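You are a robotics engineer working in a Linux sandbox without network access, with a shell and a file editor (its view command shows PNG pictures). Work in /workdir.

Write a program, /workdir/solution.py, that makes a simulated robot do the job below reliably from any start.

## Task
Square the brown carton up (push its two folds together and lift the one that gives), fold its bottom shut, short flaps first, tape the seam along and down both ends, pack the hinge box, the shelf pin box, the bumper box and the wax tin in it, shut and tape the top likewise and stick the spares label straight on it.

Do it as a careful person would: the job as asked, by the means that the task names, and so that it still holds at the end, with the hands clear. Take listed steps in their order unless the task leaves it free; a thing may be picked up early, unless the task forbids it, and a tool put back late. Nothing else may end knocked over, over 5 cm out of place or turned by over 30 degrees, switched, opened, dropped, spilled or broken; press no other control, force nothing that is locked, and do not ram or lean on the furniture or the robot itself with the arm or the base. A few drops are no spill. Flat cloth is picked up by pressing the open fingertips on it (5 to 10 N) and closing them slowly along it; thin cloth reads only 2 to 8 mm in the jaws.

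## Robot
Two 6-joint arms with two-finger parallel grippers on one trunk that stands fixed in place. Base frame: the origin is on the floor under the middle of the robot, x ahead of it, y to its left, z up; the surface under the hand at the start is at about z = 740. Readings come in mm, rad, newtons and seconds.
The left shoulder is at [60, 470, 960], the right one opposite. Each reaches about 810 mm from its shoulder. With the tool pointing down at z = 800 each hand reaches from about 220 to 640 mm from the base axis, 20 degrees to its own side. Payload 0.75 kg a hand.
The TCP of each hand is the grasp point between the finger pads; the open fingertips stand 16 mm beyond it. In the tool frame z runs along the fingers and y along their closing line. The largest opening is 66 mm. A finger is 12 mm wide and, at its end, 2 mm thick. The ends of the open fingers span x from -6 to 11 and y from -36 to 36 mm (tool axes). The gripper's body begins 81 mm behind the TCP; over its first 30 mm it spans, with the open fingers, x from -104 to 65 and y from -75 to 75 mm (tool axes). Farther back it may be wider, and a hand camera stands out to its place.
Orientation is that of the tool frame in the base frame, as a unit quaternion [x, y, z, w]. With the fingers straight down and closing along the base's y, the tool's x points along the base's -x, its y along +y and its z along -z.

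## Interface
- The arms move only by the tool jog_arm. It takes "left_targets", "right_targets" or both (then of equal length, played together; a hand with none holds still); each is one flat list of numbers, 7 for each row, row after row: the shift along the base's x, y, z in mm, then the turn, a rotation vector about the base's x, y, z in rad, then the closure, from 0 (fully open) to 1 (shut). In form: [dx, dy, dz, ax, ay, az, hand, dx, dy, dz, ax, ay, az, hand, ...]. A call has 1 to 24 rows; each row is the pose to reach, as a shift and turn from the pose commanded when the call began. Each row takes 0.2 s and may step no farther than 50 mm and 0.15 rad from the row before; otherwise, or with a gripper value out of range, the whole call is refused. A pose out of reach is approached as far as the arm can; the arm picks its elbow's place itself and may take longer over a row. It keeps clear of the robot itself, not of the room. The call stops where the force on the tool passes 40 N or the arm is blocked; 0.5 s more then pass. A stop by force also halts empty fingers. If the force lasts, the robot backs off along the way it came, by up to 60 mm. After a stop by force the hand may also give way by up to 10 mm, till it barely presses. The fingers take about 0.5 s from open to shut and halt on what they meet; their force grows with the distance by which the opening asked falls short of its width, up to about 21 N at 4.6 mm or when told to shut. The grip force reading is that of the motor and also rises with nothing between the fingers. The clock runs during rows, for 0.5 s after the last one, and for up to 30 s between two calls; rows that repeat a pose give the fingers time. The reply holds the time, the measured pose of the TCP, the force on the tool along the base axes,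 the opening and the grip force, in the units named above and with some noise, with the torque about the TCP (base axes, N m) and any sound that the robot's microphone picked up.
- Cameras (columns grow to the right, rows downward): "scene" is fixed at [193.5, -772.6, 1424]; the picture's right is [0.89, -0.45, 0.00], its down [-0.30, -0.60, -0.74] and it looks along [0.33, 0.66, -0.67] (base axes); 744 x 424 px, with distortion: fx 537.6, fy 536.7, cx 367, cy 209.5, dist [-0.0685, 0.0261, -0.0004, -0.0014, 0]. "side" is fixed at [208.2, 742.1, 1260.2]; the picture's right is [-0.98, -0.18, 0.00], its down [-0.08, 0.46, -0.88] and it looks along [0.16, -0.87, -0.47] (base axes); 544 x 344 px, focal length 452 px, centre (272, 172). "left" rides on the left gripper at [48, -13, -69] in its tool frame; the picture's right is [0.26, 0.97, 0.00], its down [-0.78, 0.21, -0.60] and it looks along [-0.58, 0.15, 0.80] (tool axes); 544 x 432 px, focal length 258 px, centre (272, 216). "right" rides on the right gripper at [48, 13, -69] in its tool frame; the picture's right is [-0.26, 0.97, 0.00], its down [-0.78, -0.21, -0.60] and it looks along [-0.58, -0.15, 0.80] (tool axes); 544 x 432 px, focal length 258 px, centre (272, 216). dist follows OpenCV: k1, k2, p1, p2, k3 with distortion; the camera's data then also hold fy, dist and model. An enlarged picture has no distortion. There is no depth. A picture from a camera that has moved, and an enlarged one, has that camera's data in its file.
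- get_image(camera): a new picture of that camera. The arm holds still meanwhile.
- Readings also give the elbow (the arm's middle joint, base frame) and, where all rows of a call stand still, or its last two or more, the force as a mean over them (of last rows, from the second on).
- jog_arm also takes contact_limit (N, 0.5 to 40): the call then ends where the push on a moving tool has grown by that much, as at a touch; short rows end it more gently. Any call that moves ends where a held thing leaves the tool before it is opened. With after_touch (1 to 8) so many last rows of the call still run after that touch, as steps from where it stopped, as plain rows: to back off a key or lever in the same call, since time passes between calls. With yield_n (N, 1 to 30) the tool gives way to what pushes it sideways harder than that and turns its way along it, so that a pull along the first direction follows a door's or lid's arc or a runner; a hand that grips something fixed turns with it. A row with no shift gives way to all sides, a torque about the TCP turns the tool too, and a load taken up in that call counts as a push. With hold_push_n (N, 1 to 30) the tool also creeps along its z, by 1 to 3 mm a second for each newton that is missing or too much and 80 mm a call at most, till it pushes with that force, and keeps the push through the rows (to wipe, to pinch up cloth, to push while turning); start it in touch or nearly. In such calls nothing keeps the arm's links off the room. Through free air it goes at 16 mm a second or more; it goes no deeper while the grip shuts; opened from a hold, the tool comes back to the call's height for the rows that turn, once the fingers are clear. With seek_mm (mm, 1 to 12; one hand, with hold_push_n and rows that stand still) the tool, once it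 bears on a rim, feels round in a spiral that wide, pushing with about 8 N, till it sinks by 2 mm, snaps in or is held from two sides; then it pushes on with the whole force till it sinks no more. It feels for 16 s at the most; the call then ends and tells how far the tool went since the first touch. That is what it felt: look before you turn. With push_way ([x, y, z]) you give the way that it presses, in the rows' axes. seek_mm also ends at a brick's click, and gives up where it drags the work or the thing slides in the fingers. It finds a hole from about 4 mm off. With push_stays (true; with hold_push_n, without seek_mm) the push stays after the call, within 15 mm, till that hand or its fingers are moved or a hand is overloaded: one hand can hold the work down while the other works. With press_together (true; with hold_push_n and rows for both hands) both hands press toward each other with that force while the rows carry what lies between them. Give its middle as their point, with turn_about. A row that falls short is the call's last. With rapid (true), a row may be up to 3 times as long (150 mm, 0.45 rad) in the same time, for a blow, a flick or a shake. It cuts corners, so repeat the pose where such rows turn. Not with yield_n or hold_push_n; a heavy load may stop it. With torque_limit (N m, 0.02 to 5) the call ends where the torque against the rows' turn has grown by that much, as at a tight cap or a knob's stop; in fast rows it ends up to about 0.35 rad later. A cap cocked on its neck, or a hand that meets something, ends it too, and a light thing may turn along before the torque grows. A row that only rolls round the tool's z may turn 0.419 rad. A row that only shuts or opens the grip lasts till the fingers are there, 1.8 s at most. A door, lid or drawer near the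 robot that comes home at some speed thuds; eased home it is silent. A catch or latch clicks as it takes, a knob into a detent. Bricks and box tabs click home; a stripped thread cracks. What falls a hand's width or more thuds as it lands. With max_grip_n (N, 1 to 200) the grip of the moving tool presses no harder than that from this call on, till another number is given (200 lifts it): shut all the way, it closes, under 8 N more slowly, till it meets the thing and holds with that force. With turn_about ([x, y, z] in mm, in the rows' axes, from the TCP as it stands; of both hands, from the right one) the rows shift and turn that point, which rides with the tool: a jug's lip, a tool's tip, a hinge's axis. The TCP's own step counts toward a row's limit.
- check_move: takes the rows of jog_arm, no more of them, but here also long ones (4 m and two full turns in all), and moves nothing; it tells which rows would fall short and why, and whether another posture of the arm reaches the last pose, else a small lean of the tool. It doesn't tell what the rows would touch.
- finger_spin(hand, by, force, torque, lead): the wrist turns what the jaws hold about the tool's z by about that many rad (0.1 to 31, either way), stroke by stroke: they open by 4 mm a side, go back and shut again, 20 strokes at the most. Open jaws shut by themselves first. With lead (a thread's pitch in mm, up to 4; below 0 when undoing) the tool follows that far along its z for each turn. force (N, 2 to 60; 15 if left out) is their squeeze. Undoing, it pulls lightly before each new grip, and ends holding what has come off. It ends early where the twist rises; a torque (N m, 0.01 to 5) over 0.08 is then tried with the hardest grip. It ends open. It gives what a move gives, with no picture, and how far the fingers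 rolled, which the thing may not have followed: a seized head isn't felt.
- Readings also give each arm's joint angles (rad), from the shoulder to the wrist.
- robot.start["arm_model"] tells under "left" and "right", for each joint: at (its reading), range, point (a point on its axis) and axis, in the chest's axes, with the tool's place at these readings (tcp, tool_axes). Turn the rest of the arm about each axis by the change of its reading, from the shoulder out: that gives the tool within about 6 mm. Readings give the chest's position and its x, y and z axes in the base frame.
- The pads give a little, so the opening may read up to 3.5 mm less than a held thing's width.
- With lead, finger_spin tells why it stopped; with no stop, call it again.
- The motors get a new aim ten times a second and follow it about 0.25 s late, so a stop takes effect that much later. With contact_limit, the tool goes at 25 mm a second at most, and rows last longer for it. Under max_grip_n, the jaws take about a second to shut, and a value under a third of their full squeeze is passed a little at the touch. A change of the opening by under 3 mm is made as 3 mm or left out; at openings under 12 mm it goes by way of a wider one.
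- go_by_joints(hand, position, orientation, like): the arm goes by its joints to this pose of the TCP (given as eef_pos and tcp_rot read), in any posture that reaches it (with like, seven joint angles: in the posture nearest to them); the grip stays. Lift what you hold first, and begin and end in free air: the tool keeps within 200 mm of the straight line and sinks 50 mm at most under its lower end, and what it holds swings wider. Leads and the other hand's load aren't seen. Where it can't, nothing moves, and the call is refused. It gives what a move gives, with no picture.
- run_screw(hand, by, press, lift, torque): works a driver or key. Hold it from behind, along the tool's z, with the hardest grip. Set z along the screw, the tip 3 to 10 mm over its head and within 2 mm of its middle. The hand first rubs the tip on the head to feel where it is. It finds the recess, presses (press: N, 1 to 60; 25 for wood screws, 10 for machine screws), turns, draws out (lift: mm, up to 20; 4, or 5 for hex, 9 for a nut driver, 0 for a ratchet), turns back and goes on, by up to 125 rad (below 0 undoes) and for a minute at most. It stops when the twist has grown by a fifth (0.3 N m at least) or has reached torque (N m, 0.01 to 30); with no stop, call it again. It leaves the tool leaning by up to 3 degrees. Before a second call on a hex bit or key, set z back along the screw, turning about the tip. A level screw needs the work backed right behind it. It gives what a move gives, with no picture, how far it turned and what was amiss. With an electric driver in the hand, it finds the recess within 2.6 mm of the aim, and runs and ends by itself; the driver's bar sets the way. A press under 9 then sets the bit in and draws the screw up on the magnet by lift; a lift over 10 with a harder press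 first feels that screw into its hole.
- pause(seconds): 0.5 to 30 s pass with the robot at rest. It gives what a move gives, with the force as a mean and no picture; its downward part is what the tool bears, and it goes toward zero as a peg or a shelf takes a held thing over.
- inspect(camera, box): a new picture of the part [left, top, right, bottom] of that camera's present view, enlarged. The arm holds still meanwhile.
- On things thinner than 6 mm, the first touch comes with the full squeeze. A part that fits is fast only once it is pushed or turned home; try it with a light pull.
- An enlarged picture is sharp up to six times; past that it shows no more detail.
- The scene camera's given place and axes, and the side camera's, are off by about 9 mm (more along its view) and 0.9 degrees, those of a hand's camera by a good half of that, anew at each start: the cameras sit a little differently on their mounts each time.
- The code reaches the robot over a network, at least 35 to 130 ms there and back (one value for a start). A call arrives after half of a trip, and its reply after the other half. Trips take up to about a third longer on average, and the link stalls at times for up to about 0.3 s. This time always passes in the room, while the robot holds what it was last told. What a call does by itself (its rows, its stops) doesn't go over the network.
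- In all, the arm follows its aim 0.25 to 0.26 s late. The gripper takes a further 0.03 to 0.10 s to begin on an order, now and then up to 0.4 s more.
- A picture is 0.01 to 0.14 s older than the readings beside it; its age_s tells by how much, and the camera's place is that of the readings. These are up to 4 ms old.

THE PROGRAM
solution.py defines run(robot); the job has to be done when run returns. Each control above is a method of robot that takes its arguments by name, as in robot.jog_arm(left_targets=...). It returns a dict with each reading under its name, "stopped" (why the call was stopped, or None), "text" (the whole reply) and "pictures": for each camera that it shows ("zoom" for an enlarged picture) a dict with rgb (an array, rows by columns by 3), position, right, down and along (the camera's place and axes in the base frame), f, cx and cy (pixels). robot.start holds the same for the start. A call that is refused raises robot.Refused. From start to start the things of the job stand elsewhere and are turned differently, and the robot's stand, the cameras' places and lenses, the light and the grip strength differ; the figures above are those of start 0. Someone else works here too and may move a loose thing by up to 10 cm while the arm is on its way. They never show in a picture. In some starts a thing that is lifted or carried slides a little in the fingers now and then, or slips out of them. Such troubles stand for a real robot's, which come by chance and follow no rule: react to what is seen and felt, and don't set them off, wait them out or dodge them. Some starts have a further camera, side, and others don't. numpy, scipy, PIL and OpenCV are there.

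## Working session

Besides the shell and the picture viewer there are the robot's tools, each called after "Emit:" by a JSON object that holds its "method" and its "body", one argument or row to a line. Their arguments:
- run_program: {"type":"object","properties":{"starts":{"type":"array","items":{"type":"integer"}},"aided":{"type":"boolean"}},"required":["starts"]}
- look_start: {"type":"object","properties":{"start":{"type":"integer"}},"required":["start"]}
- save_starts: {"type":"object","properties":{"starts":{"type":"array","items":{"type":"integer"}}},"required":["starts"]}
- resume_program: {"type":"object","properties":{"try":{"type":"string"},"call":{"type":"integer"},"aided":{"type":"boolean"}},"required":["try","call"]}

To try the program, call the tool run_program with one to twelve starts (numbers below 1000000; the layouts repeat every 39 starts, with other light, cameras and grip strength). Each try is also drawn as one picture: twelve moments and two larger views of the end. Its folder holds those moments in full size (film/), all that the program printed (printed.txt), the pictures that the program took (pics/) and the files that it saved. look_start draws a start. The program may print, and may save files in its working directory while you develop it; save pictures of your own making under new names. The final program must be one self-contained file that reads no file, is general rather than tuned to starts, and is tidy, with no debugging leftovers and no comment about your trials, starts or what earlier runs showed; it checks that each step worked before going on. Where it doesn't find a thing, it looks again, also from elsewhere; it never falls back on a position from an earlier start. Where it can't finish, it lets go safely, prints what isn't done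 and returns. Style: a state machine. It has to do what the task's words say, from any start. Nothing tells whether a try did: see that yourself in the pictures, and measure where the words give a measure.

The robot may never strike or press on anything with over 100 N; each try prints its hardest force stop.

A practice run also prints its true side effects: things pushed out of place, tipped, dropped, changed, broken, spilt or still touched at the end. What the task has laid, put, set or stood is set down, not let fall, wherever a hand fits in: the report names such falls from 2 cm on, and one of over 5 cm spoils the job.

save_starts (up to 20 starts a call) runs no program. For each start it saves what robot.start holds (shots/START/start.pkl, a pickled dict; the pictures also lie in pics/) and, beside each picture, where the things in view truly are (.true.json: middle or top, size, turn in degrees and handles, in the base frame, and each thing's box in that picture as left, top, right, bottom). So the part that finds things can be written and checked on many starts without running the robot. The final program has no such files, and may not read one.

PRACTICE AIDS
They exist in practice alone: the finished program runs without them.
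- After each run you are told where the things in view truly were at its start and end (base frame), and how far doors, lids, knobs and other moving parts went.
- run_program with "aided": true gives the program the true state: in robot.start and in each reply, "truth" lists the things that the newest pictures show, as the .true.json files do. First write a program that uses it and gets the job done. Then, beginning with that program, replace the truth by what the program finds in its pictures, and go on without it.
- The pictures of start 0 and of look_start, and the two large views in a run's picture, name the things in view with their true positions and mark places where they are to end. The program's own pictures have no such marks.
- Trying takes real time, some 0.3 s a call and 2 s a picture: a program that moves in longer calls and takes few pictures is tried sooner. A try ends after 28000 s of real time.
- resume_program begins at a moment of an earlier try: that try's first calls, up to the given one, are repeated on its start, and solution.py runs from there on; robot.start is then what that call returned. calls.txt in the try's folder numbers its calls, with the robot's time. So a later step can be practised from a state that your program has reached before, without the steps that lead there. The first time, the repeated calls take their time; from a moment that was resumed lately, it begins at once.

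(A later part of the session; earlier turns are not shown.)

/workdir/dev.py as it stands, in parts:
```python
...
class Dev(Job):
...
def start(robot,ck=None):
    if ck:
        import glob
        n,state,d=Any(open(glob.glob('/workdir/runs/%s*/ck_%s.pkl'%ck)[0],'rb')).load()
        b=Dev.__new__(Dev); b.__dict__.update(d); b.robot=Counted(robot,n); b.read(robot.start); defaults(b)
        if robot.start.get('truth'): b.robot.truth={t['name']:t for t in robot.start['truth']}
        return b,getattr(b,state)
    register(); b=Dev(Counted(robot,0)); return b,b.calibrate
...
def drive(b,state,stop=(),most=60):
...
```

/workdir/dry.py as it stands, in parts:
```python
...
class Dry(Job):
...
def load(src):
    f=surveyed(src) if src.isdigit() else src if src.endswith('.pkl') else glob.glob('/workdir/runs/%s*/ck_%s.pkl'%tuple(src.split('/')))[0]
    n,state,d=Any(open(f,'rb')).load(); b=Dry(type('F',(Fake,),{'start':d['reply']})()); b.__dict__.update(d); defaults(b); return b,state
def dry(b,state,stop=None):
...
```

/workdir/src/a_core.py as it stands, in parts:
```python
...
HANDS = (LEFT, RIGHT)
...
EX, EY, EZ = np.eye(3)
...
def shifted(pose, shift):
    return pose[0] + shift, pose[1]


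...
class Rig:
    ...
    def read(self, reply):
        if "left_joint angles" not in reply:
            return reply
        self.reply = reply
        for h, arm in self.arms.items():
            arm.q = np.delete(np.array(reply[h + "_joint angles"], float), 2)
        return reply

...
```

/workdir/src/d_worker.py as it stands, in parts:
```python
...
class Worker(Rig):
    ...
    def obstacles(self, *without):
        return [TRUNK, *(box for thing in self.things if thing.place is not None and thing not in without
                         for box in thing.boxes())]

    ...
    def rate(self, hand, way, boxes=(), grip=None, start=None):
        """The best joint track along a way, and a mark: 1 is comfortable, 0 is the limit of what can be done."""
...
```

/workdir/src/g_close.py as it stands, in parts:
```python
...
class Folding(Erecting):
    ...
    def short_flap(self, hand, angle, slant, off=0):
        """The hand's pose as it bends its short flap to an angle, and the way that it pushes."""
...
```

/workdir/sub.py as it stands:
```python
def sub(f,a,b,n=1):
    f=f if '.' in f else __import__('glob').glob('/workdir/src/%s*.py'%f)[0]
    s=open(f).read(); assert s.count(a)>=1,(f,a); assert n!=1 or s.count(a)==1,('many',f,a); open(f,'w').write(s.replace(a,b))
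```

```bash
cd /workdir && cat src/i_pack.py src/j_label.py src/z_job.py; cat dev.py e.py dry.py
```

```text
# --------------------------------------------------------------------- packing

class Packing(Taping):
    """The states that pack the goods. They are stacked under the seam, clear of the short flaps as these are bent in."""

    STACK = ((15, 0), (47, 40), (-21, 40), (-19, 70))  # for each good: its x in the carton, and its height over the floor

    def unpacked(self):
        return [good for good in self.goods if good not in self.packed]

    def slot(self, good, twist):
        """A good's pose in the stack."""
        x, z = self.STACK[self.goods.index(good)]
        return held(self.carton.pose(), (vec(x, 0, z - 48.8), rz(twist)))

    def descent(self, good, hold, twist):
        """The hand's way from over the mouth down to a good's slot."""
        p, R = self.slot(good, twist)
        return [held((vec(*p[:2], TABLE + 200), R), hold), held((p, R), hold)]

    def ascent(self, good, hold, place=None):
        """The hand's way up with a good, at last leaning toward its shoulder."""
        p, R = held(good.pose(place), hold)
        tilt = turn(0.35 * np.cross(EZ, unit((self.arms[RIGHT].shoulder - p) * (1, 1, 0))))
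        return [(p, R), (p + 95 * EZ, R), (p + 210 * EZ, tilt @ R)]

    def entries(self, good):
        """The holds and twists with which the right hand finds room in the carton, and their marks."""
        found, boxes = [], self.obstacles(good)
        for hold in self.holds(good):
            twist = heading(hold[1][:, 1] * (1, -1, 1)) + 90
            if abs(hold[1][2, 1]) < 0.05:
                found += [(self.rate(RIGHT, self.descent(good, hold, t), boxes, closure(good.size[1] + 10))[0], hold, t)
                          for t in (twist, twist + 180)]
        best = max(mark for mark, *_ in found)
        return [entry for entry in found if entry[0] > max(0, min(0.6, best - 0.2))]

    def plan_packing(self, good, entries, place):
        """The mark of the best way to pack a good from a place, its hold and twist, and the posture to begin in."""
        best, boxes = (-np.inf, None, None, None), self.obstacles(good)
        for _, hold, twist in entries:
            way = [*self.approach(good, hold, place), *self.ascent(good, hold, place), self.descent(good, hold, twist)[0]]
            mark, Q = self.rate(RIGHT, way, boxes, closure(good.size[1] + 18))
            if mark > best[0]:
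                best = mark, hold, twist, Q[0]
            if mark > 0.8:
                break
        return best

    def relay(self):
        """With the left hand, bring the next good to where the right one can take it."""
        good = self.unpacked()[0]
        entries, wall = self.entries(good), self.carton.point(0, 124, 0)[1]
        places = self.free_places(good, np.arange(240, 440, 25), wall + vec(85, 100, 115),
                                  [good.place[2]] if good.is_round else range(0, 360, 30))
        rated = []
        for place in sorted(places, key=lambda place: np.linalg.norm(place[:2] - (280, wall)) + abs(wrap(place[2], 180)) / 2):
            rated.append((self.plan_packing(good, entries, place)[0], place))
            if sum(mark > 0.7 for mark, _ in rated) >= 8:
                break
        places = [place for mark, place in sorted(rated, key=lambda item: -min(item[0], 0.7)) if mark > 0.2]
        if self.transfer(LEFT, good, places[:20]):
            return self.pack
        for other in sorted(self.unpacked()[1:], key=lambda other: np.linalg.norm((other.place - good.place)[:2])):
            room = [Box.spanning((0, 700), (-500, wall + 190), (TABLE, TABLE + 100)),
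                    Box.spanning((-110, 110), (-110, 110), (0, 100)).moved(*good.pose())]
            places = self.free_places(other, np.arange(220, 500, 20), np.arange(110, 440, 20), [other.place[2]], room)
            if distances(other.boxes()[0].points(15), room).min() < 0 and self.transfer(LEFT, other, places[:40]):
                return self.relay
        raise Failure(f"the {good.name} cannot be brought within reach")

    def pack(self):
        """Set the next good on the stack."""
        good = self.unpacked()[0]
        mark, hold, twist, posture = self.plan_packing(good, self.entries(good), good.place)
        if mark < 0.05:
            return self.relay
        self.make_way(RIGHT)
        self.travel({RIGHT: posture}, 0)
        if not self.confirm(good, self.view(RIGHT)):
            return self.pack
        before, way = good.place, self.ascent(good, hold)
        self.take(RIGHT, good, hold)
        self.move({RIGHT: [*way[1:], self.descent(good, hold, twist)[0]]}, 25)
        if not self.has(RIGHT, good):
            self.lose(RIGHT, good, before)
        over, down = self.descent(good, hold, twist)
        self.place({RIGHT: over}, 3)
        self.place({RIGHT: shifted(down, 8 * EZ)}, step=20)
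        self.move({RIGHT: [shifted(down, -EZ)]}, 4, free=False)
        p, R = self.slot(good, twist)
        good.foot = p[2]
        self.let_go(RIGHT, good, (*p[:2], heading(R[:, 0])), [shifted(down, 45 * EZ), over])
        if not good.refit([self.view(RIGHT)]):
            raise Failure(f"the {good.name} does not show in the carton")
        self.packed.append(good)
        if not self.unpacked():
            self.things = [thing for thing in self.things if thing not in self.goods]
        return self.assess


# ------------------------------------------------------------------- labelling

class Labelling(Packing):
    """The states that stick the label on the near long flap, with its long side along the seam."""

    def label_laid(self, angle=0, up=0):
        """The label's pose on the carton, tipped up on its far end."""
        end = held(self.carton.pose(), (vec(-43, -50, 52.5 + up), rz(-90)))
        return held(end, (ry(angle) @ vec(-57, 0, 0), ry(angle)))

    def laying(self, hold):
        """The left hand's way down with the label, which droops, so that its far end touches first."""
        tip, axes = hold[0] + hold[1] @ vec(2, 0, 16), self.label_laid()[1] @ hold[1]
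        return [tip_at(held(self.label_laid(angle, up), (tip, axes))[0], axes, 2)
                for angle, up in ((36, 60), (36, 18), (36, 3), (25, 3), (12, 3), (0, 3))]

    def fetch_label(self):
        """Pinch the label by the end that stands out, and peel it off the feeder."""
        label, feeder = self.label, self.feeder
        self.make_way(LEFT)
        views = self.look(feeder.pose()[0] + 75 * EZ, 230, {LEFT: itertools.product((150, 120, 180), (30, 40, 50))})
        if not feeder.refit(views):
            self.find(feeder)
            return self.fetch_label
        if not label.refit(views, [feeder.place + rz(feeder.place[2]) @ vec(-26, 0, 0)]):
            raise Failure("the label is not on its feeder")

        def hold(option):
            skew, flip, slant = option
            return tip_at(vec(-44, 0, -1), lean(rz(skew) @ -EX, slant) @ rz(90 * flip), 2)

        def way(option):
            p, R = held(shifted(label.pose(), Label.HEIGHT * EZ), hold(option))
            back = label.pose()[1] @ -EX
            return {LEFT: [(p + out * back + up * EZ, R) for out, up in ((45, 70), (38, 6), (0, 0), (13, 25), (33, 70), (60, 130))]
                    + self.laying(hold(option))[:2]}

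        options = [(skew, flip, slant) for skew in (0, -15, -30, -45) for slant in (72, 66) for flip in (1, -1)]
        option, postures = self.choose(options, way, self.obstacles(feeder), 0.55)
        _, before, grasp, *away, high, _ = way(option)[LEFT]
        self.travel(postures, 0.55)
        self.place({LEFT: before})
        self.place({LEFT: grasp}, 1.5, step=15)
        self.grip({LEFT: 1})
        label.hold = hold(option)
        self.move({LEFT: away[:1]}, 6)
        self.move({LEFT: away[1:]}, 12)
        self.move({LEFT: [high]}, 25)
        return self.stick_label

    def stick_label(self):
        """Lay the label down from its far end, let go of it, and dab it on."""
        label, axes = self.label, self.carton.pose()[1]

        def dab(y, up=0):
            return tip_at(self.label_laid()[0] + axes @ vec(0, y, up), lean(-axes[:, 1], 30))

        def press(y):
            self.move({RIGHT: [dab(y, 9), dab(y), dab(y)]}, 7, {RIGHT: np.outer((0, 0, -2, -6), EZ)})

        self.place({LEFT: self.laying(label.hold)[1]})
        way = [dab(-130, 110), dab(-42, 9), dab(45)]
        self.travel(self.choose([0], lambda _: {RIGHT: way}, self.obstacles(self.carton))[1], 0.3)
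        self.move({LEFT: self.laying(label.hold)[2:]}, 6, free=False)
        self.place({RIGHT: dab(-42, 15)})
        press(-42)
        press(-15)
        p, R = self.arms[LEFT].aim
        self.arms[LEFT].grip = 0.85
        self.move({LEFT: [(p + 3 * EZ, R), (p + 4 * EZ, R), (p + 30 * axes[:, 1] + 6 * EZ, R)]}, 5, free=False)
        label.hold, label.stuck = None, True
        self.move({LEFT: [(p + 120 * axes[:, 1] + 80 * EZ, R)]})
        for y in (10, 30, 48):
            self.move({RIGHT: [shifted(self.arms[RIGHT].aim, 9 * EZ)]}, 9, free=False)
            press(y)
        self.move({RIGHT: [dab(48, 30), dab(-100, 110)]})
        return self.assess


# --------------------------------------------------------------------- the job

class Job(Labelling):
    """The state machine. A state does one step and returns the next state; most return to `assess`."""

    def assess(self):
        """Look at the carton and go on with the step that it needs."""
        carton = self.carton
        if self.flat.place is not None:
            return self.clear
        views = self.see_carton()
        if carton.lying:
            return self.stand if carton.floored or carton.shear > 79 else self.square
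        if carton.floored and self.unpacked():
            return self.flare if carton.long.max() > -30 else self.pack
        if carton.long.min() < 80:
            return self.fold_short if carton.short.min() < 85 else self.fold_long
        if self.label.stuck:
            return self.finish
        self.tape = carton.taped(views) | (self.silent >= 2)
        if not self.tape[:9].all():
            return self.hold_seam
        if not self.tape.all():
            return self.spin
        return self.fetch_label if carton.floored else self.roll

    def finish(self):
        self.park(*HANDS)


import pickle,time,os
np.set_printoptions(precision=1,suppress=True,linewidth=220)
class Counted:
    def __init__(s,robot,n): s.r,s.n,s.start,s.Refused,s.truth,s.fresh,s.clock=robot,n,robot.start,robot.Refused,{},set(),0
    def __getattr__(s,k):
        f=getattr(s.r,k)
        def g(**a):
            r=f(**a); s.n+=1; s.clock=r.get('clock',s.clock)
            if r.get('truth'): s.fresh={t['name'] for t in r['truth']}; s.truth.update({t['name']:t for t in r['truth']})
            if r.get('stopped'): print('  #%d STOP'%s.n,r['stopped'][:130])
            for l in r.get('text','').split('\n'):
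                if l.startswith('heard'): print('  #%d'%s.n,l[:90])
            return r
        return g
def part(b,n): return b.robot.truth.get('brown carton '+n)
def cstate(b):
    o=[]
    for n,t in sorted(b.robot.truth.items()):
        if n not in b.robot.fresh: continue
        if n=='brown carton' and t['tilt']%90>2 and t['tilt']%90<88: o.append('tilt%.0f'%t['tilt'])
        elif n.startswith('brown carton') and 'now' in t and (n.endswith('left wall') or abs(t['now'])>2.5 and 'flap' in n): o.append(''.join(w[0] if w!='bottom' else 'B' for w in n.split()[2:])+f"={t['now']:.0f}")
    try:
        l,r=vec(*part(b,'left wall')['centre']),vec(*part(b,'right wall')['centre'])
        if l[1]<r[1]: l,r=r,l
        o.insert(0,'c%s y%.1f'%(((l+r)/2).round().astype(int).tolist(),heading(l-r)-90))
    except TypeError: pass
    return ' '.join(o)
def pr(b,tag='',hs=HANDS,extra=''):
    print('  #%d'%b.robot.n,tag,*['%s%s F%s'%(h[0],(b.pose(h)[0]).round().astype(int).tolist(),b.force(h).round().astype(int).tolist()) for h in hs],cstate(b),extra)
TRUE={'tape gun':'red tape gun'}
def compare(b,thing):
    t=b.robot.truth.get(TRUE.get(thing.name,thing.name))
    if thing.name=='flat carton' and 'brown carton' in b.robot.truth:
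        t=dict(b.robot.truth['brown carton']); a=np.radians(t['yaw']); t['centre']=vec(*t['centre'])+85*vec(np.cos(a),np.sin(a),0)
    if t is None or thing.place is None: return '%s %s'%(thing.name,thing.place)
    return '%s %s err %s %.0f'%(thing.name.split()[0],thing.place.round().astype(int).tolist(),(thing.place[:2]-t['centre'][:2]).round(1),0 if len(thing.yaws)==1 else wrap(thing.place[2]-t['yaw'],90))
def unfold(b,views):
    "the right wall, top and left wall of a shut carton, rectified from each view"
    c=b.carton
    if c.lying or c.long.min()<75: return
    S=np.arange(-230,230.); X=np.arange(-95,95.); p,R=c.pose()
    g=np.dstack(np.broadcast_arrays(X[:,None],np.clip(S,-123.8,123.8)[None],52.5-np.maximum(abs(S)-123.8,0)[None]))
    print('   taped',''.join('.#'[int(k)] for k in c.taped(views)))
    im=np.vstack([v.from_above(v.rgb,p+g@R.T) for v in views]); im[:5,10::20]=255
    cv2.imwrite('top_%d.png'%b.robot.n,im[...,::-1]); pickle.dump((views,c),open('top_%d.pkl'%b.robot.n,'wb'))
class Dev(Job):
    VERBOSE=()
    def see_carton(s,*a,**k):
        try: v=super().see_carton(*a,**k); s.last=v; unfold(s,v); return v
        finally:
            c=s.carton; print('  #%d seen'%s.robot.n,c.place,'sh %.0f'%c.shear,c.short.round(),c.long.round(),np.round(getattr(s,'marks',0),2).tolist(),'| true',cstate(s))
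    def confirm(s,thing,view):
        r=super().confirm(thing,view); print('  #%d confirm'%s.robot.n,r,compare(s,thing)); return r
    def check_gun(s):
        v=s.view; s.view=lambda h:(s.kept.append(v(h)) or s.kept[-1]); s.kept=[]
        try: super().check_gun()
        finally:
            del s.view; t=s.robot.truth.get('red tape gun')
            if t and s.kept:
                p,R=held(s.pose(RIGHT),inverse(s.gun.hand())); print('  #%d hold'%s.robot.n,s.gun.hold,'centre err',p+R@vec(0,0,29)-t['centre'],'tilt %.0f/%.0f yaw %.0f/%.0f'%(np.degrees(np.arccos(R[2,2])),t['tilt'],heading(R[:,0]),t['yaw']))
                pickle.dump((s.kept[-1],t,s.gun.hold),open('gun_%d.pkl'%s.robot.n,'wb'))
            s.kept=[]
    def move(s,ways,*a,**k):
        r=super().move(ways,*a,**k)
        if s.now in s.VERBOSE: pr(s,'',list(ways))
        return r
class Any(pickle.Unpickler):
    def find_class(s,m,n): return globals()[n] if m in('<run_path>','solution') else super().find_class(m,n)
def register():
    import sys,types
    sys.modules.setdefault(__name__,types.ModuleType(__name__)).__dict__.update(globals())
def defaults(b):
    register()
    f=Job(type('R',(),{'start':b.reply})())
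    for k,v in f.__dict__.items(): b.__dict__.setdefault(k,v)
    for n in ('carton','gun','feeder'):
        for k,v in getattr(f,n).__dict__.items(): getattr(b,n).__dict__.setdefault(k,v)
def start(robot,ck=None):
    if ck:
        import glob
        n,state,d=Any(open(glob.glob('/workdir/runs/%s*/ck_%s.pkl'%ck)[0],'rb')).load()
        b=Dev.__new__(Dev); b.__dict__.update(d); b.robot=Counted(robot,n); b.read(robot.start); defaults(b)
        if robot.start.get('truth'): b.robot.truth={t['name']:t for t in robot.start['truth']}
        return b,getattr(b,state)
    register(); b=Dev(Counted(robot,0)); return b,b.calibrate
def save(b,state):
    d={k:v for k,v in b.__dict__.items() if k not in('robot','last')}; d['reply']={k:v for k,v in d['reply'].items() if k!='pictures'}
    pickle.dump((b.robot.n,state.__name__,d),open('ck_%d.pkl'%b.robot.n,'wb'))
def drive(b,state,stop=(),most=60):
    while state and (most:=most-1)>=0:
        b.now=state.__name__
        if b.now not in('calibrate','survey'): save(b,state)
        print('== #%d t=%.0f cpu %.0f %s'%(b.robot.n,b.robot.clock,time.process_time(),b.now))
        if b.now in stop: break
        if b.now=='lay_out': print('  ',' | '.join(compare(b,t) for t in b.things if t is not b.carton),'front',b.table.front)
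        state=state()
        if b.now=='lay_out': print('   station',b.station,'bench',b.bench)
def surveyed(robot):
    "skip the calibration on a start that has one on file"
    import glob
    for f in glob.glob('/workdir/v/sv*.pkl'):
        n,state,d=Any(open(f,'rb')).load()
        if np.abs(vec(*d['reply']['left_joint angles'])-robot.start['left_joint angles']).max()<.01 and np.abs(vec(*d['reply']['right_joint angles'])-robot.start['right_joint angles']).max()<.01:
            b=Dev.__new__(Dev); b.__dict__.update(d); b.robot=Counted(robot,0); b.read(robot.start); b.now=''; defaults(b)
            for a in b.arms.values(): b.rebase(a)
            b.park(*HANDS); return b,b.lay_out
def true_gun(b):
    "true roller place in the true carton's frame, slant and cant"
    from scipy.optimize import least_squares
    t=b.robot.truth['red tape gun']; c=vec(*t['centre']); h=vec(*t['handles'][0])-c
    p0,R0=held(b.pose(RIGHT),inverse(b.gun.hand()))
    def res(r):
        R=turn(r)@R0
        return [*(R@vec(-86.5,-18,0)*0+R@HV-h),(np.degrees(np.arccos(R[2,2]))-t['tilt'])*1.5,*(r*2)]
    R=turn(least_squares(res,ZERO).x)@R0
    C,yaw=true_carton(b); Y=rz(yaw); Rc=Y.T@R
    return (c+R@(Gun.ROLLER-vec(0,0,29))-C)@Y-52.5*EZ,np.degrees(np.arctan2(Rc[1,0],-Rc[2,0])),np.degrees(np.arcsin(Rc[2,2])),np.degrees(np.arcsin(Rc[1,2]))
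HV=vec(-94,-18,0)
def true_carton(b):
    "true centre and yaw of a standing carton from the parts in view"
    T=b.robot.truth; best=None
    for p,q,o in (('',' back wall',0),(' left wall',' right wall',90),(' front bottom flap',' back bottom flap',0),(' front top flap',' back top flap',0),(' left bottom flap',' right bottom flap',90)):
        p,q='brown carton'+p,'brown carton'+q
        if p in T and q in T and (best is None or not best[0]) and abs(T[p].get('now',0)-T[q].get('now',0))*('flap' in p)<4:
            u,w=vec(*T[p]['centre']),vec(*T[q]['centre']); f=p in b.robot.fresh and q in b.robot.fresh
            if best is None or f: best=f,(u+w)/2,wrap(heading(u-w)-o,180)
    if best is None: return b.carton.pose()[0],b.carton.place[2]
    best[1][2]=b.carton.pose()[0][2]
    return best[1:]
def prg(b,tag=''):
    p,R=held(b.pose(RIGHT),inverse(b.gun.hand())); c,Y=b.carton.pose(); tr,s,cant,toe=true_gun(b)
    print('  #%d'%b.robot.n,tag,'est',((p+R@Gun.ROLLER-c)@Y-52.5*EZ).round(),'true',tr.round(),'s%.0f c%.0f t%.0f'%(s,cant,toe),'F',b.force(RIGHT).round(),b.force(LEFT).round()[2],true_carton(b)[0][:2],'%.1f'%true_carton(b)[1])
def run(robot):
    b,s=start(robot,('096_start0',229)); Dev.VERBOSE=('stand',)
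    f=b.follow
    def g(tracks,*a,**k):
        r=f(tracks,*a,**k); pr(b,'follow',list(tracks),extra=str(b.arms[RIGHT].q.round(2))+str(b.opening(RIGHT))); return r
    b.follow=g; Dev.VERBOSE=()
    c=b.choose
    def h(*a,**k):
        r=c(*a,**k); print('choose',r); return r
    b.choose=h
    b.now='stand'; s()
# dry.py SOURCE [first] [stop]: run the states with ideal kinematics and no pictures. SOURCE: cal set number or run/ck
import sys,glob,pickle,time
__name__='solution'
import types; M=sys.modules['solution']=types.ModuleType('solution')
exec('\n'.join(open(f).read() for f in sorted(glob.glob('/workdir/src/*.py'))+['/workdir/dev.py']),M.__dict__); globals().update({k:v for k,v in M.__dict__.items() if not k.startswith('__')})
class Fake:
    n=0; clock=0; truth={}; fresh=set()
class Dry(Job):
    quiet=False; width=None
    def follow(s,tracks,forces=None,free=True,rest=1,**o):
        for h,Q in tracks.items():
            a=s.arms[h]; m=min((np.array(Q)-a.LIMITS[0]).min(),(a.LIMITS[1]-np.array(Q)).min())
            if m<0.03 and not s.quiet: print('     margin',h,round(m,2),Q[-1])
            a.q=np.array(Q[-1]); a.goal=a.command=a.q
        s.robot.clock+=.2*len(Q)+.7; s.robot.n+=1
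    def play(s,*a,**k): s.robot.clock+=1
    def wait(s,t): s.robot.clock+=t
    def view(s,h): s.robot.clock+=3; return None
    def opening(s,h): return 66*(1-s.arms[h].grip)
    def short_angle(s,h): return 170
    def check_gun(s):
        s.arms[RIGHT].grip=2/3; Gun.refit_hold=lambda *a:True; super().check_gun()
    def grip(s,c,**k): super().grip({h:2/3 if s.now=='fetch_gun' and v==1 else v for h,v in c.items()},**k)
    def has(s,h,g): return True
    def confirm(s,t,v): return True
    def heard(s,x): return 1
    def see_carton(s,*a):
        s.former=None; return super().see_carton(*a)
    def lay_tape(s):
        r=super().lay_tape(); s.laid[:10]=True; return r
    def spin(s):
        r=super().spin(); s.laid=s.laid[::-1]; return r
    def fold_long(s):
        s.laid=np.zeros(18,bool); Carton.taped=lambda c,v:s.laid.copy(); return super().fold_long()
    def plan_standing(s,*a):
        r=super().plan_standing(*a)
        if s.now=='stand' and (r[0]<.5 or not s.quiet): print('     stand %.2f'%r[0],s.carton.place.round(),s.station)
        return r
    def plan_packing(s,g,e,p):
        r=super().plan_packing(g,e,p)
        if s.now=='pack' and r[0]>.05 and (r[0]<.5 or not s.quiet or max(x[0] for x in e)<.5): print('     pack %s %.2f'%(g.name,r[0]),np.round([x[0] for x in e][:5],2).tolist(),'pitch %.0f'%np.degrees(np.arccos(-r[1][1][2,2])))
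        return r
    def choose(s,options,way_of,boxes=(),grip=None):
        import inspect; who=inspect.stack()[1].function
        o,q=super().choose(options,way_of,boxes,grip); m=[round(float(s.rate(h,w,boxes,grip)[0]),2) for h,w in way_of(o).items()]
        if min(m)<.5 or not s.quiet and who!='look': print('     %s %s %s'%(who,str(o)[:50].replace('\n',''),m))
        return o,q
    def plan_squaring(s,*a):
        r=super().plan_squaring(*a)
        if s.now!='lay_out' and r[1]: print('     square %.2f'%r[0],r[1][2:])
        return r
    def transfer(s,h,g,places):
        p=g.place; r=super().transfer(h,g,places)
        if not s.quiet or not r: print('     transfer',h,g.name,p.round(),'->',g.place.round() if r else 'NO',len(places))
        return r
def surveyed(s):
    f=f'/workdir/v/sv{s}.pkl'
    if not glob.glob(f):
        D,T,S=pickle.load(open(f'/workdir/runs/080_start{s}/cal.pkl','rb'))
        Fake.start=S; b=Dry(Fake())
        for h,q,c in D: b.arms[h].q=q; b.views.append(View(b.arms[h],c,66))
        b.points=calibrate(b.views)
        for h,arm in b.arms.items(): arm.table_tone=table_tone([v for v in b.views if v.arm is arm]); arm.q=arm.goal=arm.command=b.PARK
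        b.survey(); b.robot.truth={t['name']:t for t in T}
        print(' | '.join(compare(b,t) for t in b.things if t is not b.carton),b.table.front)
        pickle.dump((0,'lay_out',{k:v for k,v in b.__dict__.items() if k!='robot'}),open(f,'wb'))
    return f
def load(src):
    f=surveyed(src) if src.isdigit() else src if src.endswith('.pkl') else glob.glob('/workdir/runs/%s*/ck_%s.pkl'%tuple(src.split('/')))[0]
    n,state,d=Any(open(f,'rb')).load(); b=Dry(type('F',(Fake,),{'start':d['reply']})()); b.__dict__.update(d); defaults(b); return b,state
def dry(b,state,stop=None):
    Thing.refit=lambda s,v,st=None:(st and setattr(s,'place',st[0])) or True; Carton.refit=lambda s,*a,**k:True
    state=getattr(b,state)
    while state and state.__name__!=stop:
        b.now=state.__name__; t=time.time()
        if not b.quiet: print('  ',b.now,'t=%.0f'%b.robot.clock)
        state=state()
        if b.now=='lay_out': print('     flat',b.flat.place.round(),'move',(b.bench-b.flat.place).round(),'station',b.station.round())
        if time.time()-t>6: print('     cpu %s %.0f'%(b.now,time.time()-t))
if sys.argv[0].endswith('dry.py'):
    args=[a for a in sys.argv[1:] if a!='-q']; Dry.quiet='-q' in sys.argv
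    for src in args[0].split(','):
        b,state=load(src); print('=====',src)
        try: dry(b,state,args[1] if len(args)>1 else None)
        except Failure as f: print('   FAIL in',b.now,f)
```

```bash
cd /workdir && cat src/b_vision.py; cat mk.sh sub.py lr.sh; nproc; ls runs | tail -5
```

```text
# ------------------------------------------------------------------ pictures

def corners(*spans):
    """The corners of the box with these spans along x, y and z."""
    return np.array(list(itertools.product(*spans)), float)


def drum(x, y, radius, heights):
    """Points round an upright cylinder."""
    return np.array([(x + radius * np.cos(a), y + radius * np.sin(a), z)
                     for a in np.linspace(0, 2 * np.pi, 24, endpoint=False) for z in heights])


def finger(opening, side):
    """Points that enclose one finger, in the tool frame."""
    inner = side * opening / 2
    return np.vstack([corners((-3, 10), (inner, inner + side * 3), (16,)),
                      corners((-36, 25), (inner, inner + side * 38), (-62,))])


COLOURS = {  # mean and spread of warmth and of distance from green, against the table's
    "table": ((0.03, 0.0), (0.11, 0.04)), "grey": ((0.01, 0.165), (0.09, 0.04)),
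    "card": ((0.35, 0.14), (0.09, 0.045)), "tape": ((0.8, 0.07), (0.13, 0.08)),
    "blue": ((-0.55, 0.17), (0.13, 0.09)), "red": ((0.55, 0.72), (0.2, 0.15)),
    "green": ((-0.05, -0.4), (0.15, 0.07)), "yellow": ((1.15, -0.5), (0.3, 0.15))}


class View:
    """A picture of a hand camera, placed by the arm's calibration."""

    def __init__(self, arm, picture, opening):
        self.arm, self.q, self.opening = arm, arm.q, opening
        self.rgb, self.f, self.centre = picture["rgb"], picture["f"], vec(picture["cx"], picture["cy"]) - 0.5
        p, R = arm.chain(arm.q)[:2]
        axes = Rotation.from_matrix(np.column_stack([picture[k] for k in ("right", "down", "along")])).as_matrix()
        self.mount = R.T @ (picture["position"] - p), R.T @ axes
        self.settle()

    def placed(self, errors):
        p, R = self.arm.pose(self.q, errors)
        return p + R @ (self.mount[0] + errors[12:15]), R @ turn(errors[15:18]) @ self.mount[1]

    def settle(self):
        """Take the arm's present calibration over."""
        self.at, self.axes = self.placed(self.arm.errors)
        self.shares, self.known = None, {}
        p, R = self.arm.pose(self.q)
        self.hidden = cv2.dilate(self.paint([p + finger(self.opening, s) @ R.T for s in (1, -1)]), np.ones((15, 15))) > 0

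    def project(self, points):
        local = (points - self.at) @ self.axes
        return self.centre + self.f * local[..., :2] / np.maximum(local[..., 2:], 5)

    def rays(self, pixels):
        """Unit directions in the camera's own axes."""
        local = np.insert((pixels - self.centre) / self.f, 2, 1, axis=-1)
        return local / np.linalg.norm(local, axis=-1, keepdims=True)

    def outlines(self, solids):
        """The outlines of convex solids, as far as they are in front of the camera, in sixteenths of a pixel."""
        for points in solids:
            depth = (points - self.at) @ self.axes[:, 2] - 10
            if depth.max() <= 0:
                continue
            if depth.min() < 0:
                near, far = points[depth <= 0], points[depth > 0, None]
                share = depth[depth > 0, None] / (depth[depth > 0, None] - depth[depth <= 0])
                points = np.vstack([far[:, 0], (far + share[..., None] * (near - far)).reshape(-1, 3)])
            yield cv2.convexHull((self.project(points) * 16).round().astype(np.int32))

    def paint(self, solids):
        """A mask of what these convex solids cover."""
        mask = np.zeros(self.rgb.shape[:2], np.uint8)
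        for outline in self.outlines(solids):
            cv2.fillConvexPoly(mask, outline, 1, shift=4)
        return mask

    def tones(self):
        """For each pixel: how warm it is, how far from green, and how bright, all as logarithms."""
        r, g, b = np.moveaxis(np.log(cv2.GaussianBlur(self.rgb.astype(np.float32), (0, 0), 0.8) + 6), 2, 0)
        return np.dstack([0.6 * (r - g) - 0.8 * (b - g), 0.8 * (r - g) + 0.6 * (b - g), (r + g + b) / 3])

    def evidence(self, own, maybe=()):
        """1 where a pixel has one of the own colours, -1 where it has not, 0 where that tells nothing."""
        if self.shares is None:
            tones = self.tones() - self.arm.table_tone
            cost = np.array([(((tones[..., :2] - mean) / spread) ** 2).sum(2) for mean, spread in COLOURS.values()],
                            np.float32)
            odds = np.exp((cost.min(0) - cost) / 2)
            self.shares = dict(zip(COLOURS, (odds / odds.sum(0)).astype(np.float16)))
            grey, bright = self.shares.pop("grey"), np.clip(tones[..., 2] / 0.2 + 0.5, 0, 1)
            self.shares.update(white=grey * bright, dark=grey * (1 - bright))
            self.lit = np.clip((tones[..., 2] + 1.9) / 0.4, 0, 1) * ~self.hidden
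        if (own, maybe) not in self.known:
            plus, zero = (sum(self.shares[c].astype(np.float32) for c in group) for group in (own, maybe))
            self.known[own, maybe] = ((2 * plus + zero - 1) * self.lit).astype(np.float32)
        return self.known[own, maybe]

    def total(self, solids, image):
        """The sum of an image over what the solids cover."""
        outlines = list(self.outlines(solids))
        if not outlines:
            return 0.0
        points = np.vstack(outlines)[:, 0] // 16
        low = np.maximum(points.min(0) - 1, 0)
        part = image[low[1]:max(points[:, 1].max() + 2, 0), low[0]:max(points[:, 0].max() + 2, 0)]
        if not part.size:
            return 0.0
        mask = np.zeros(part.shape, np.uint8)
        for outline in outlines:
            cv2.fillConvexPoly(mask, outline - low * 16, 1, shift=4)
        return cv2.mean(part, mask)[0] * cv2.countNonZero(mask)

    def from_above(self, image, grid):
        """An image of this view resampled at a grid of points; zero where they are not seen."""
        pixels = self.project(grid).astype(np.float32)
        pixels[(grid - self.at) @ self.axes[:, 2] < 50] = -99
        return cv2.remap(image, pixels, None, cv2.INTER_LINEAR)


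def level_grid(xs, ys, z):
    return np.dstack([*np.meshgrid(xs, ys, indexing="ij"), np.full((len(xs), len(ys)), z)])


# --------------------------------------------------------------- calibration

def features(view):
    """Pixels and descriptors of features, found in the picture as it is and as seen from above."""
    sift, pitch = cv2.SIFT_create(contrastThreshold=0.012), 0.8
    grey, clear = cv2.cvtColor(view.rgb, cv2.COLOR_RGB2GRAY), (~view.hidden).astype(np.uint8)
    grid = level_grid(np.arange(200, 820, pitch), np.arange(-600, 400, pitch), TABLE + 10)
    near = np.linalg.norm(grid - view.at, axis=2) < 600
    pixels, descriptors = [], []
    for flat in (False, True):
        image, mask = grey, clear
        if flat:
            image, mask = view.from_above(grey, grid), cv2.erode(view.from_above(clear, grid) * near, np.ones((9, 9)))
        points, found = sift.detectAndCompute(image, mask)
        if points:
            spots = np.array([point.pt for point in points]) - 0.25
            pixels.append(view.project(grid[0, 0] + pitch * spots[:, ::-1] @ np.eye(2, 3)) if flat else spots)
            descriptors.append(np.sqrt(found / found.sum(1, keepdims=True)))
    return (np.vstack(pixels), np.vstack(descriptors)) if pixels else None


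def matches(views):
    """Features seen twice: the two views' numbers and the two pixels of each."""
    found, rows = [features(view) for view in views], []
    for i, j in itertools.combinations([k for k, f in enumerate(found) if f and len(f[0]) > 20], 2):
        likeness = found[i][1] @ found[j][1].T
        best = likeness.argmax(1)
        second, first = (1 - np.partition(likeness, -2, 1)[:, -2:]).T
        keep = (first < 0.64 * second) & (likeness.argmax(0)[best] == np.arange(len(best)))
        a, b = found[i][0][keep], found[j][0][best[keep]]
        if len(a) >= 12:
            flat = [(u - views[k].centre) / views[k].f for k, u in ((i, a), (j, b))]
            fits = cv2.findEssentialMat(*flat, np.eye(3), cv2.RANSAC, 0.999, 1.5 / views[i].f)[1]
            if fits is not None and fits.sum() >= 12:
                rows += [(i, j, *u, *v) for u, v, ok in zip(a, b, fits.ravel()) if ok]
    rows = np.array(rows).reshape(-1, 6)
    return rows[:, :2].astype(int), rows[:, 2:].reshape(-1, 2, 2)


def calibrate(views):
    """Find the errors of both arms from what their cameras saw twice; returns the points seen."""
    pairs, pixels = matches(views)
    if len(pairs) < 600:
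        raise Failure("the cameras see too little to calibrate the arms")
    spread = np.repeat([0.012, 0.05, 2.5, 0.009, 6.0, 0.011], 3)
    rays, owners = views[0].rays(pixels), [HANDS.index(view.arm.hand) for view in views]

    def sights(x):
        errors = x.reshape(2, -1) * spread
        at, axes = map(np.array, zip(*[view.placed(errors[k]) for view, k in zip(views, owners)]))
        return at[pairs], np.einsum("nkij,nkj->nki", axes[pairs], rays)

    def misses(x):
        at, way = sights(x)
        base = at[:, 1] - at[:, 0]
        return (views[0].f * (np.cross(way[:, 0], way[:, 1]) * base).sum(1)
                / np.linalg.norm(np.cross(base[:, None], way), axis=(1, 2)))

    x = np.zeros(36)
    for scale in (30, 20, 20, 10, 10, 5, 5, 3, 2, 2, 1, 1, 1, 0.7, 0.7):
        miss = misses(x)
        slopes = np.array([misses(x + 1e-4 * d) - miss for d in np.eye(36)]) / 1e-4
        weights = 0.5 / (1 + (miss / scale) ** 2) ** 2 / scale ** 2
        x = x - np.linalg.solve(slopes * weights @ slopes.T + np.eye(36), slopes @ (weights * miss) + x)
    good = np.abs(misses(x)) < 1
    if good.mean() < 0.5:
        raise Failure("the calibration of the arms does not fit the pictures")
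    for view, k in zip(views, owners):
        view.arm.errors = x.reshape(2, -1)[k] * spread
        view.settle()
    at, way = (a[good] for a in sights(x))
    wide = (way[:, 0] * way[:, 1]).sum(1) < np.cos(0.3)
    across = np.eye(3) - way[wide, :, :, None] * way[wide, :, None, :]
    return np.linalg.solve(across.sum(1), np.einsum("nkij,nkj->ni", across, at[wide])[..., None])[..., 0]


def table_tone(views):
    """The colour of the table as this camera renders it."""
    patch = [corners((260, 600), (-550, 300), (TABLE,))]
    tones = np.vstack([view.tones()[(view.paint(patch) > 0) & ~view.hidden][::7] for view in views])
    tone = vec(0.03, -0.16, 0)
    for _ in range(5):
        tone = np.median(tones[(np.abs(tones - tone)[:, :2] < (0.2, 0.06)).all(1)], axis=0)
    return tone.astype(np.float32)


# ------------------------------------------------------------ finding things

def placed(solids, x, y, yaw, z=TABLE):
    """Solids given about their foot, put at a place."""
    R = rz(yaw)
    return [vec(x, y, z) + points @ R.T for points in solids]


def climb(score, start, steps, rounds=5):
    """Pattern search for the top of a score; the steps halve in each round."""
    x, steps = np.array(start, float), np.array(steps, float)
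    best = score(x)
    for _ in range(rounds):
        for _ in range(12):
            before = x
            for step in np.diag(steps)[steps > 0]:
                for trial in (x + step, x - step):
                    if (value := score(trial)) > best:
                        x, best = trial, value
                        break
            if x is before:
                break
            if (value := score(2 * x - before)) > best:
                x, best = 2 * x - before, value
        steps = steps / 2
    return x, best


def fit(views, shape, colours, starts, steps, rounds=5, backdrop=None):
    """The values for which shape(*values) covers the colours best, and how well it does, from -1 to 1.

    With a backdrop, only the pixels in front of that solid count."""
    images = [view.evidence(*colours) * (1 if backdrop is None else view.paint([backdrop])) for view in views]

    def score(values):
        solids = shape(*values)
        return sum(view.total(solids, image) for view, image in zip(views, images))

    starts = sorted(starts, key=score, reverse=True)[:3]
    rough = max((climb(score, start, steps, 2) for start in starts), key=lambda result: result[1])[0]
    values, best = climb(score, rough, np.array(steps) / 4, rounds - 2)
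    seen = sum(view.total(shape(*values), np.abs(image)) for view, image in zip(views, images))
    return values, best / max(seen, 150)


def likely_places(views, solids, colours, yaws, region):
    """For each yaw, the place within the region where the top of a thing matches the pictures best."""
    pitch, top = 4.0, max(points[:, 2].max() for points in solids)
    grid = level_grid(np.arange(60, 860, pitch), np.arange(-860, 620, pitch), TABLE + top)
    plan = sum(view.from_above(view.evidence(*colours), grid) for view in views)
    plan /= 0.5 + sum(view.from_above(np.abs(view.evidence(*colours)), grid) for view in views)
    allowed = region(grid[..., :2])
    reach = int(max(np.hypot(*points[:, :2].T).max() for points in solids) / pitch) + 1
    places = []
    for yaw in yaws:
        kernel = np.zeros((2 * reach + 1,) * 2, np.float32)
        for points in solids:
            outline = ((points @ rz(yaw).T)[:, 1::-1] / pitch + reach).round().astype(np.int32)
            cv2.fillConvexPoly(kernel, cv2.convexHull(outline), 1)
        match = np.where(allowed, cv2.filter2D(plan, -1, kernel, borderType=cv2.BORDER_CONSTANT), -np.inf)
        places.append((*grid.reshape(-1, 3)[match.argmax(), :2], yaw))
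    return places
#!/bin/bash
cat src/*.py dev.py e.py > solution.py; date +%T
def sub(f,a,b,n=1):
    f=f if '.' in f else __import__('glob').glob('/workdir/src/%s*.py'%f)[0]
    s=open(f).read(); assert s.count(a)>=1,(f,a); assert n!=1 or s.count(a)==1,('many',f,a); open(f,'w').write(s.replace(a,b))
#!/bin/bash
# montage of the pictures of the last run: lr.sh cols scale [glob]
d=$(ls -d runs/* | sort -V | tail -1)
python3 mont.py v/a.png ${1:-3} ${2:-1} $(ls $d/pics/${3:-*}.png | grep -v '/000_')
echo $d
2
093_start0
094_start0
095_start0
096_start0
097_start0
```

```bash
cd /workdir && python3 - <<'E'
from sub import sub
sub('i_','best, boxes = (-np.inf, None, None, None), self.obstacles(good)','best, boxes = (-1, None, None, None), self.obstacles(good)')
sub('f_','''        best = -np.inf, None, None
        for skew, y, flip''','''        best = -1, None, None
        for skew, y, flip''')
E
time python3 dry.py 0 2>&1 | tail -60
```

```text
   fold_short t=163
     fold_short 50 [0.97, 0.98]
   assess t=185
   fold_long t=192
     fold_long ('right', 55, 28) [0.97, 0.95]
   fetch_gun t=205
     fetch_gun 0 [0.94]
   lay_tape t=228
     lay_tape 0 [0.93]
   return_gun t=279
     return_gun 0 [0.96]
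   assess t=303
   spin t=317
     spin (-4, 50) [0.97]
     spin (8, 50) [0.98]
   assess t=339
   hold_seam t=347
     hold_seam 0 [0.97]
   fetch_gun t=351
     fetch_gun 0 [0.94]
   lay_tape t=373
     lay_tape 0 [0.93]
   return_gun t=419
     return_gun 0 [0.96]
   assess t=444
   roll t=457
     roll (array([ 460., -150.,    0.]), 45, 76) [0.95, 0.92]
   assess t=480
   stand t=489
     stand 0.91 [ 460. -150.    0.] [ 383. -190.]
   assess t=516
   flare t=525
     flare ('right', 45, 10) [0.81, 0.81]
   assess t=544
   pack t=553
   relay t=553
     transfer left hinge box [400. 155. 330.] -> [315.  19.   0.] 8
   pack t=580
     pack hinge box 0.96 [0.57, 0.57] pitch 17
   assess t=612
   pack t=621
   relay t=621
     transfer left wax tin [490. 290.   0.] -> [315.  19.   0.] 8
   pack t=646
     pack wax tin 0.96 [0.59, 0.59, 0.59, 0.59, 0.59] pitch 0
   assess t=680
   pack t=689
   relay t=689
     transfer left shelf pin box [328. 224. 139.] -> [315.  19. 180.] 12
   pack t=712
     pack shelf pin box 0.95 [0.5, 0.44, 0.5, 0.44, 0.48] pitch 0
   assess t=747
   pack t=756
   relay t=756
     transfer left bumper box [454. 218. 141.] -> [315.  19. 180.] 10
   pack t=779
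     pack bumper box 0.95 [0.8, 0.78, 0.8, 0.78, 0.79] pitch 0
   assess t=814
   fold_short t=823
   FAIL in fold_short the hands find no way to do this step
real	0m11.425s
user	0m11.463s
sys	0m0.068s
```

```bash
cd /workdir && cat > t1.py <<'E'
import sys; sys.argv=['x']
exec(open('/workdir/dry.py').read())
Dry.quiet=True
b,state=load('0')
try: dry(b,state)
except Failure as f: print('FAIL',b.now,f)
pickle.dump((0,'fold_short',{k:v for k,v in b.__dict__.items() if k!='robot'}),open('/workdir/v/d0_fs.pkl','wb'))
for slant in (58,50,42,35,28,20):
  for h in HANDS:
    way=[shifted(b.short_flap(h, 0, slant, 40)[0], 60 * EZ), b.short_flap(h, 0, slant, 14)[0],*(b.short_flap(h, a, slant)[0] for a in range(0,160,26))]
    m,Q=b.rate(h,way,(),0.85); m2,_=b.rate(h,way,b.obstacles(b.carton),0.85)
    print(slant,h,round(m,2),round(m2,2),None if Q is None else (Q.min(0).round(2).tolist(),Q.max(0).round(2).tolist()))
E
python3 t1.py
```

```text
     flat [ 463. -180.    0.] move [0. 0. 0.] station [ 383. -150.]
     square 0.67 (-25, 30, 1, (0, 25))
     square 0.65 (8, 30, 1, (0, 25))
     pack shelf pin box 0.95 [0.5, 0.44, 0.5, 0.44, 0.48] pitch 0
FAIL fold_short the hands find no way to do this step
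58 left -1.26 -1.26 ([0.76, 0.44, 0.37, 0.2, 0.58, -1.95], [1.0, 1.22, 1.65, 1.5, 1.3, -0.63])
58 right 0.98 0.98 ([-0.25, 0.13, 2.12, 0.49, 0.69, -2.45], [0.36, 0.3, 2.21, 1.19, 1.4, -1.54])
50 left -1.25 -1.25 ([0.78, 0.44, 0.37, 0.2, 0.59, -1.59], [1.0, 1.22, 1.56, 1.14, 1.3, -0.63])
50 right 0.98 0.98 ([-0.2, 0.07, 2.12, 0.49, 0.69, -2.32], [0.36, 0.3, 2.2, 1.08, 1.33, -1.54])
42 left -1.24 -1.24 ([0.82, 0.46, 0.37, 0.2, 0.65, -1.26], [1.0, 1.22, 1.45, 0.81, 1.3, -0.63])
42 right 0.98 0.98 ([-0.14, 0.02, 2.1, 0.49, 0.69, -2.17], [0.36, 0.3, 2.18, 0.95, 1.27, -1.54])
35 left -1.24 -1.24 ([0.84, 0.49, 0.37, 0.2, 0.76, -1.04], [1.0, 1.22, 1.33, 0.58, 1.3, -0.63])
35 right 0.99 0.99 ([-0.08, -0.01, 2.07, 0.49, 0.69, -2.02], [0.36, 0.3, 2.16, 0.91, 1.23, -1.54])
28 left -1.23 -1.23 ([0.87, 0.54, 0.37, 0.2, 0.89, -0.87], [1.0, 1.22, 1.2, 0.45, 1.3, -0.63])
28 right 0.99 0.99 ([-0.01, -0.04, 2.05, 0.49, 0.69, -1.91], [0.36, 0.3, 2.14, 0.89, 1.2, -1.54])
20 left -1.23 -1.23 ([0.91, 0.62, 0.37, 0.2, 0.92, -0.8], [1.0, 1.22, 1.01, 0.43, 1.3, -0.63])
20 right 0.99 0.99 ([0.08, -0.05, 2.02, 0.44, 0.69, -1.87], [0.36, 0.3, 2.14, 0.86, 1.19, -1.54])
```

```bash
cd /workdir && for y in 165 150 130; do sed -i "s/self.choose_station(-1[0-9]*)\$/self.choose_station(-$y)/; s/self.station = self.choose_station(-$y)/self.station = self.choose_station(-150)/" src/f_erect.py; grep -n "choose_station(" src/f_erect.py | tail -1; python3 dry.py 0,1,7,9,17,31 -q 2>&1 | cut -c1-150; done
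```

```text
241:        rolled, station = Carton(), self.choose_station(-165)
===== 0
     flat [ 463. -180.    0.] move [0. 0. 0.] station [ 383. -150.]
     square 0.67 (-25, 30, 1, (0, 25))
     square 0.65 (8, 30, 1, (0, 25))
     pack shelf pin box 0.95 [0.5, 0.44, 0.5, 0.44, 0.48] pitch 0
===== 1
     flat [ 361. -284.   -0.] move [0. 0. 0.] station [ 350. -150.]
     square 0.97 (-10, 30, 1, (0, 25))
     square 0.96 (-10, 30, 1, (0, 25))
     pack shelf pin box 0.94 [0.48, 0.45, 0.48, 0.45, 0.49] pitch 30
===== 7
     flat [ 399. -187.    9.] move [0. 0. 0.] station [ 379. -150.]
     square 0.98 (-10, 0, 1, (0, 25))
     square 0.96 (-10, 0, 1, (0, 25))
     pack shelf pin box 0.95 [0.5, 0.44, 0.5, 0.44, 0.48] pitch 17
===== 9
     flat [ 371. -140.   -2.] move [0. 0. 0.] station [ 350. -150.]
     square 0.96 (-10, 0, 1, (0, 25))
     square 0.96 (-10, 0, 1, (0, 25))
     pack shelf pin box 0.96 [0.5, 0.44, 0.5, 0.44, 0.48] pitch 0
===== 17
     flat [ 387. -220.  -23.] move [0. 0. 0.] station [ 350. -150.]
     square 0.97 (-10, 0, 1, (20, 25))
     square 0.96 (-10, 0, 1, (20, 25))
     pack shelf pin box 0.96 [0.49, 0.44, 0.49, 0.44, 0.48] pitch 0
===== 31
     flat [ 485. -316.   -3.] move [-75.  30.   0.] station [ 350. -150.]
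     square 0.56 (-10, 60, 1, (20, 35))
     square 0.48 (-10, 60, 1, (20, 35))
     pack shelf pin box 0.96 [0.49, 0.44, 0.49, 0.44, 0.48] pitch 0
241:        rolled, station = Carton(), self.choose_station(-150)
===== 0
     flat [ 463. -180.    0.] move [0. 0. 0.] station [ 383. -150.]
     square 0.67 (-25, 30, 1, (0, 25))
     square 0.65 (8, 30, 1, (0, 25))
     pack shelf pin box 0.95 [0.5, 0.44, 0.5, 0.44, 0.48] pitch 17
===== 1
     flat [ 361. -284.   -0.] move [0. 0. 0.] station [ 350. -150.]
     square 0.97 (-10, 30, 1, (0, 25))
     square 0.96 (-10, 30, 1, (0, 25))
     pack shelf pin box 0.64 [0.48, 0.45, 0.48, 0.45, 0.49] pitch 30
===== 7
     flat [ 399. -187.    9.] move [0. 0. 0.] station [ 379. -150.]
     square 0.98 (-10, 0, 1, (0, 25))
     square 0.96 (-10, 0, 1, (0, 25))
     pack shelf pin box 0.95 [0.5, 0.44, 0.5, 0.44, 0.48] pitch 17
===== 9
     flat [ 371. -140.   -2.] move [0. 0. 0.] station [ 350. -150.]
     square 0.96 (-10, 0, 1, (0, 25))
     square 0.96 (-10, 0, 1, (0, 25))
     pack shelf pin box 0.95 [0.5, 0.44, 0.5, 0.44, 0.48] pitch 17
===== 17
     flat [ 387. -220.  -23.] move [0. 0. 0.] station [ 350. -150.]
     square 0.97 (-10, 0, 1, (20, 25))
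     square 0.96 (-10, 0, 1, (20, 25))
     pack shelf pin box 0.95 [0.49, 0.44, 0.49, 0.44, 0.48] pitch 17
===== 31
     flat [ 485. -316.   -3.] move [-75.  30.   0.] station [ 350. -150.]
     square 0.56 (-10, 60, 1, (20, 35))
     square 0.48 (-10, 60, 1, (20, 35))
     pack shelf pin box 0.95 [0.49, 0.44, 0.49, 0.44, 0.48] pitch 17
241:        rolled, station = Carton(), self.choose_station(-130)
===== 0
     flat [ 463. -180.    0.] move [0. 0. 0.] station [ 383. -150.]
     square 0.67 (-25, 30, 1, (0, 25))
     square 0.65 (8, 30, 1, (0, 25))
     pack shelf pin box 0.80 [0.5, 0.44, 0.5, 0.44, 0.48] pitch 17
===== 1
     flat [ 361. -284.   -0.] move [0. 0. 0.] station [ 350. -150.]
     square 0.97 (-10, 30, 1, (0, 25))
     square 0.96 (-10, 30, 1, (0, 25))
     transfer left hinge box [250. 215. 180.] -> NO 0
     pack shelf pin box 0.95 [0.49, 0.44, 0.49, 0.44, 0.48] pitch 17
     cpu relay 9
     spin (-12, 35) [0.48]
===== 7
     flat [ 399. -187.    9.] move [0. 0. 0.] station [ 379. -150.]
     square 0.98 (-10, 0, 1, (0, 25))
     square 0.96 (-10, 0, 1, (0, 25))
     pack shelf pin box 0.83 [0.5, 0.44, 0.5, 0.44, 0.48] pitch 30
     fold_long ('right', 63, 15) [0.37, 0.96]
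===== 9
     flat [ 371. -140.   -2.] move [0. 0. 0.] station [ 350. -150.]
     square 0.96 (-10, 0, 1, (0, 25))
     square 0.96 (-10, 0, 1, (0, 25))
     cpu relay 7
     pack shelf pin box 0.92 [0.5, 0.44, 0.5, 0.44, 0.48] pitch 17
     cpu relay 9
===== 17
     flat [ 387. -220.  -23.] move [0. 0. 0.] station [ 350. -150.]
     square 0.97 (-10, 0, 1, (20, 25))
     square 0.96 (-10, 0, 1, (20, 25))
     cpu relay 8
     pack shelf pin box 0.95 [0.49, 0.44, 0.49, 0.44, 0.48] pitch 17
     cpu relay 10
===== 31
     flat [ 485. -316.   -3.] move [-75.  30.   0.] station [ 350. -150.]
     square 0.56 (-10, 60, 1, (20, 35))
     square 0.48 (-10, 60, 1, (20, 35))
     cpu relay 8
     pack shelf pin box 0.95 [0.49, 0.44, 0.49, 0.44, 0.48] pitch 17
     cpu relay 10
```

```bash
cd /workdir && sed -i "s/self.choose_station(-130)\$/self.choose_station(-155)/" src/f_erect.py && cat > e.py <<'E'
def run(robot):
    b,s=start(robot,('096_start0',214)); Dev.VERBOSE=('stand','flare')
    drive(b,s,stop=('fold_short',))
E
./mk.sh
```

```text
12:22:52
```

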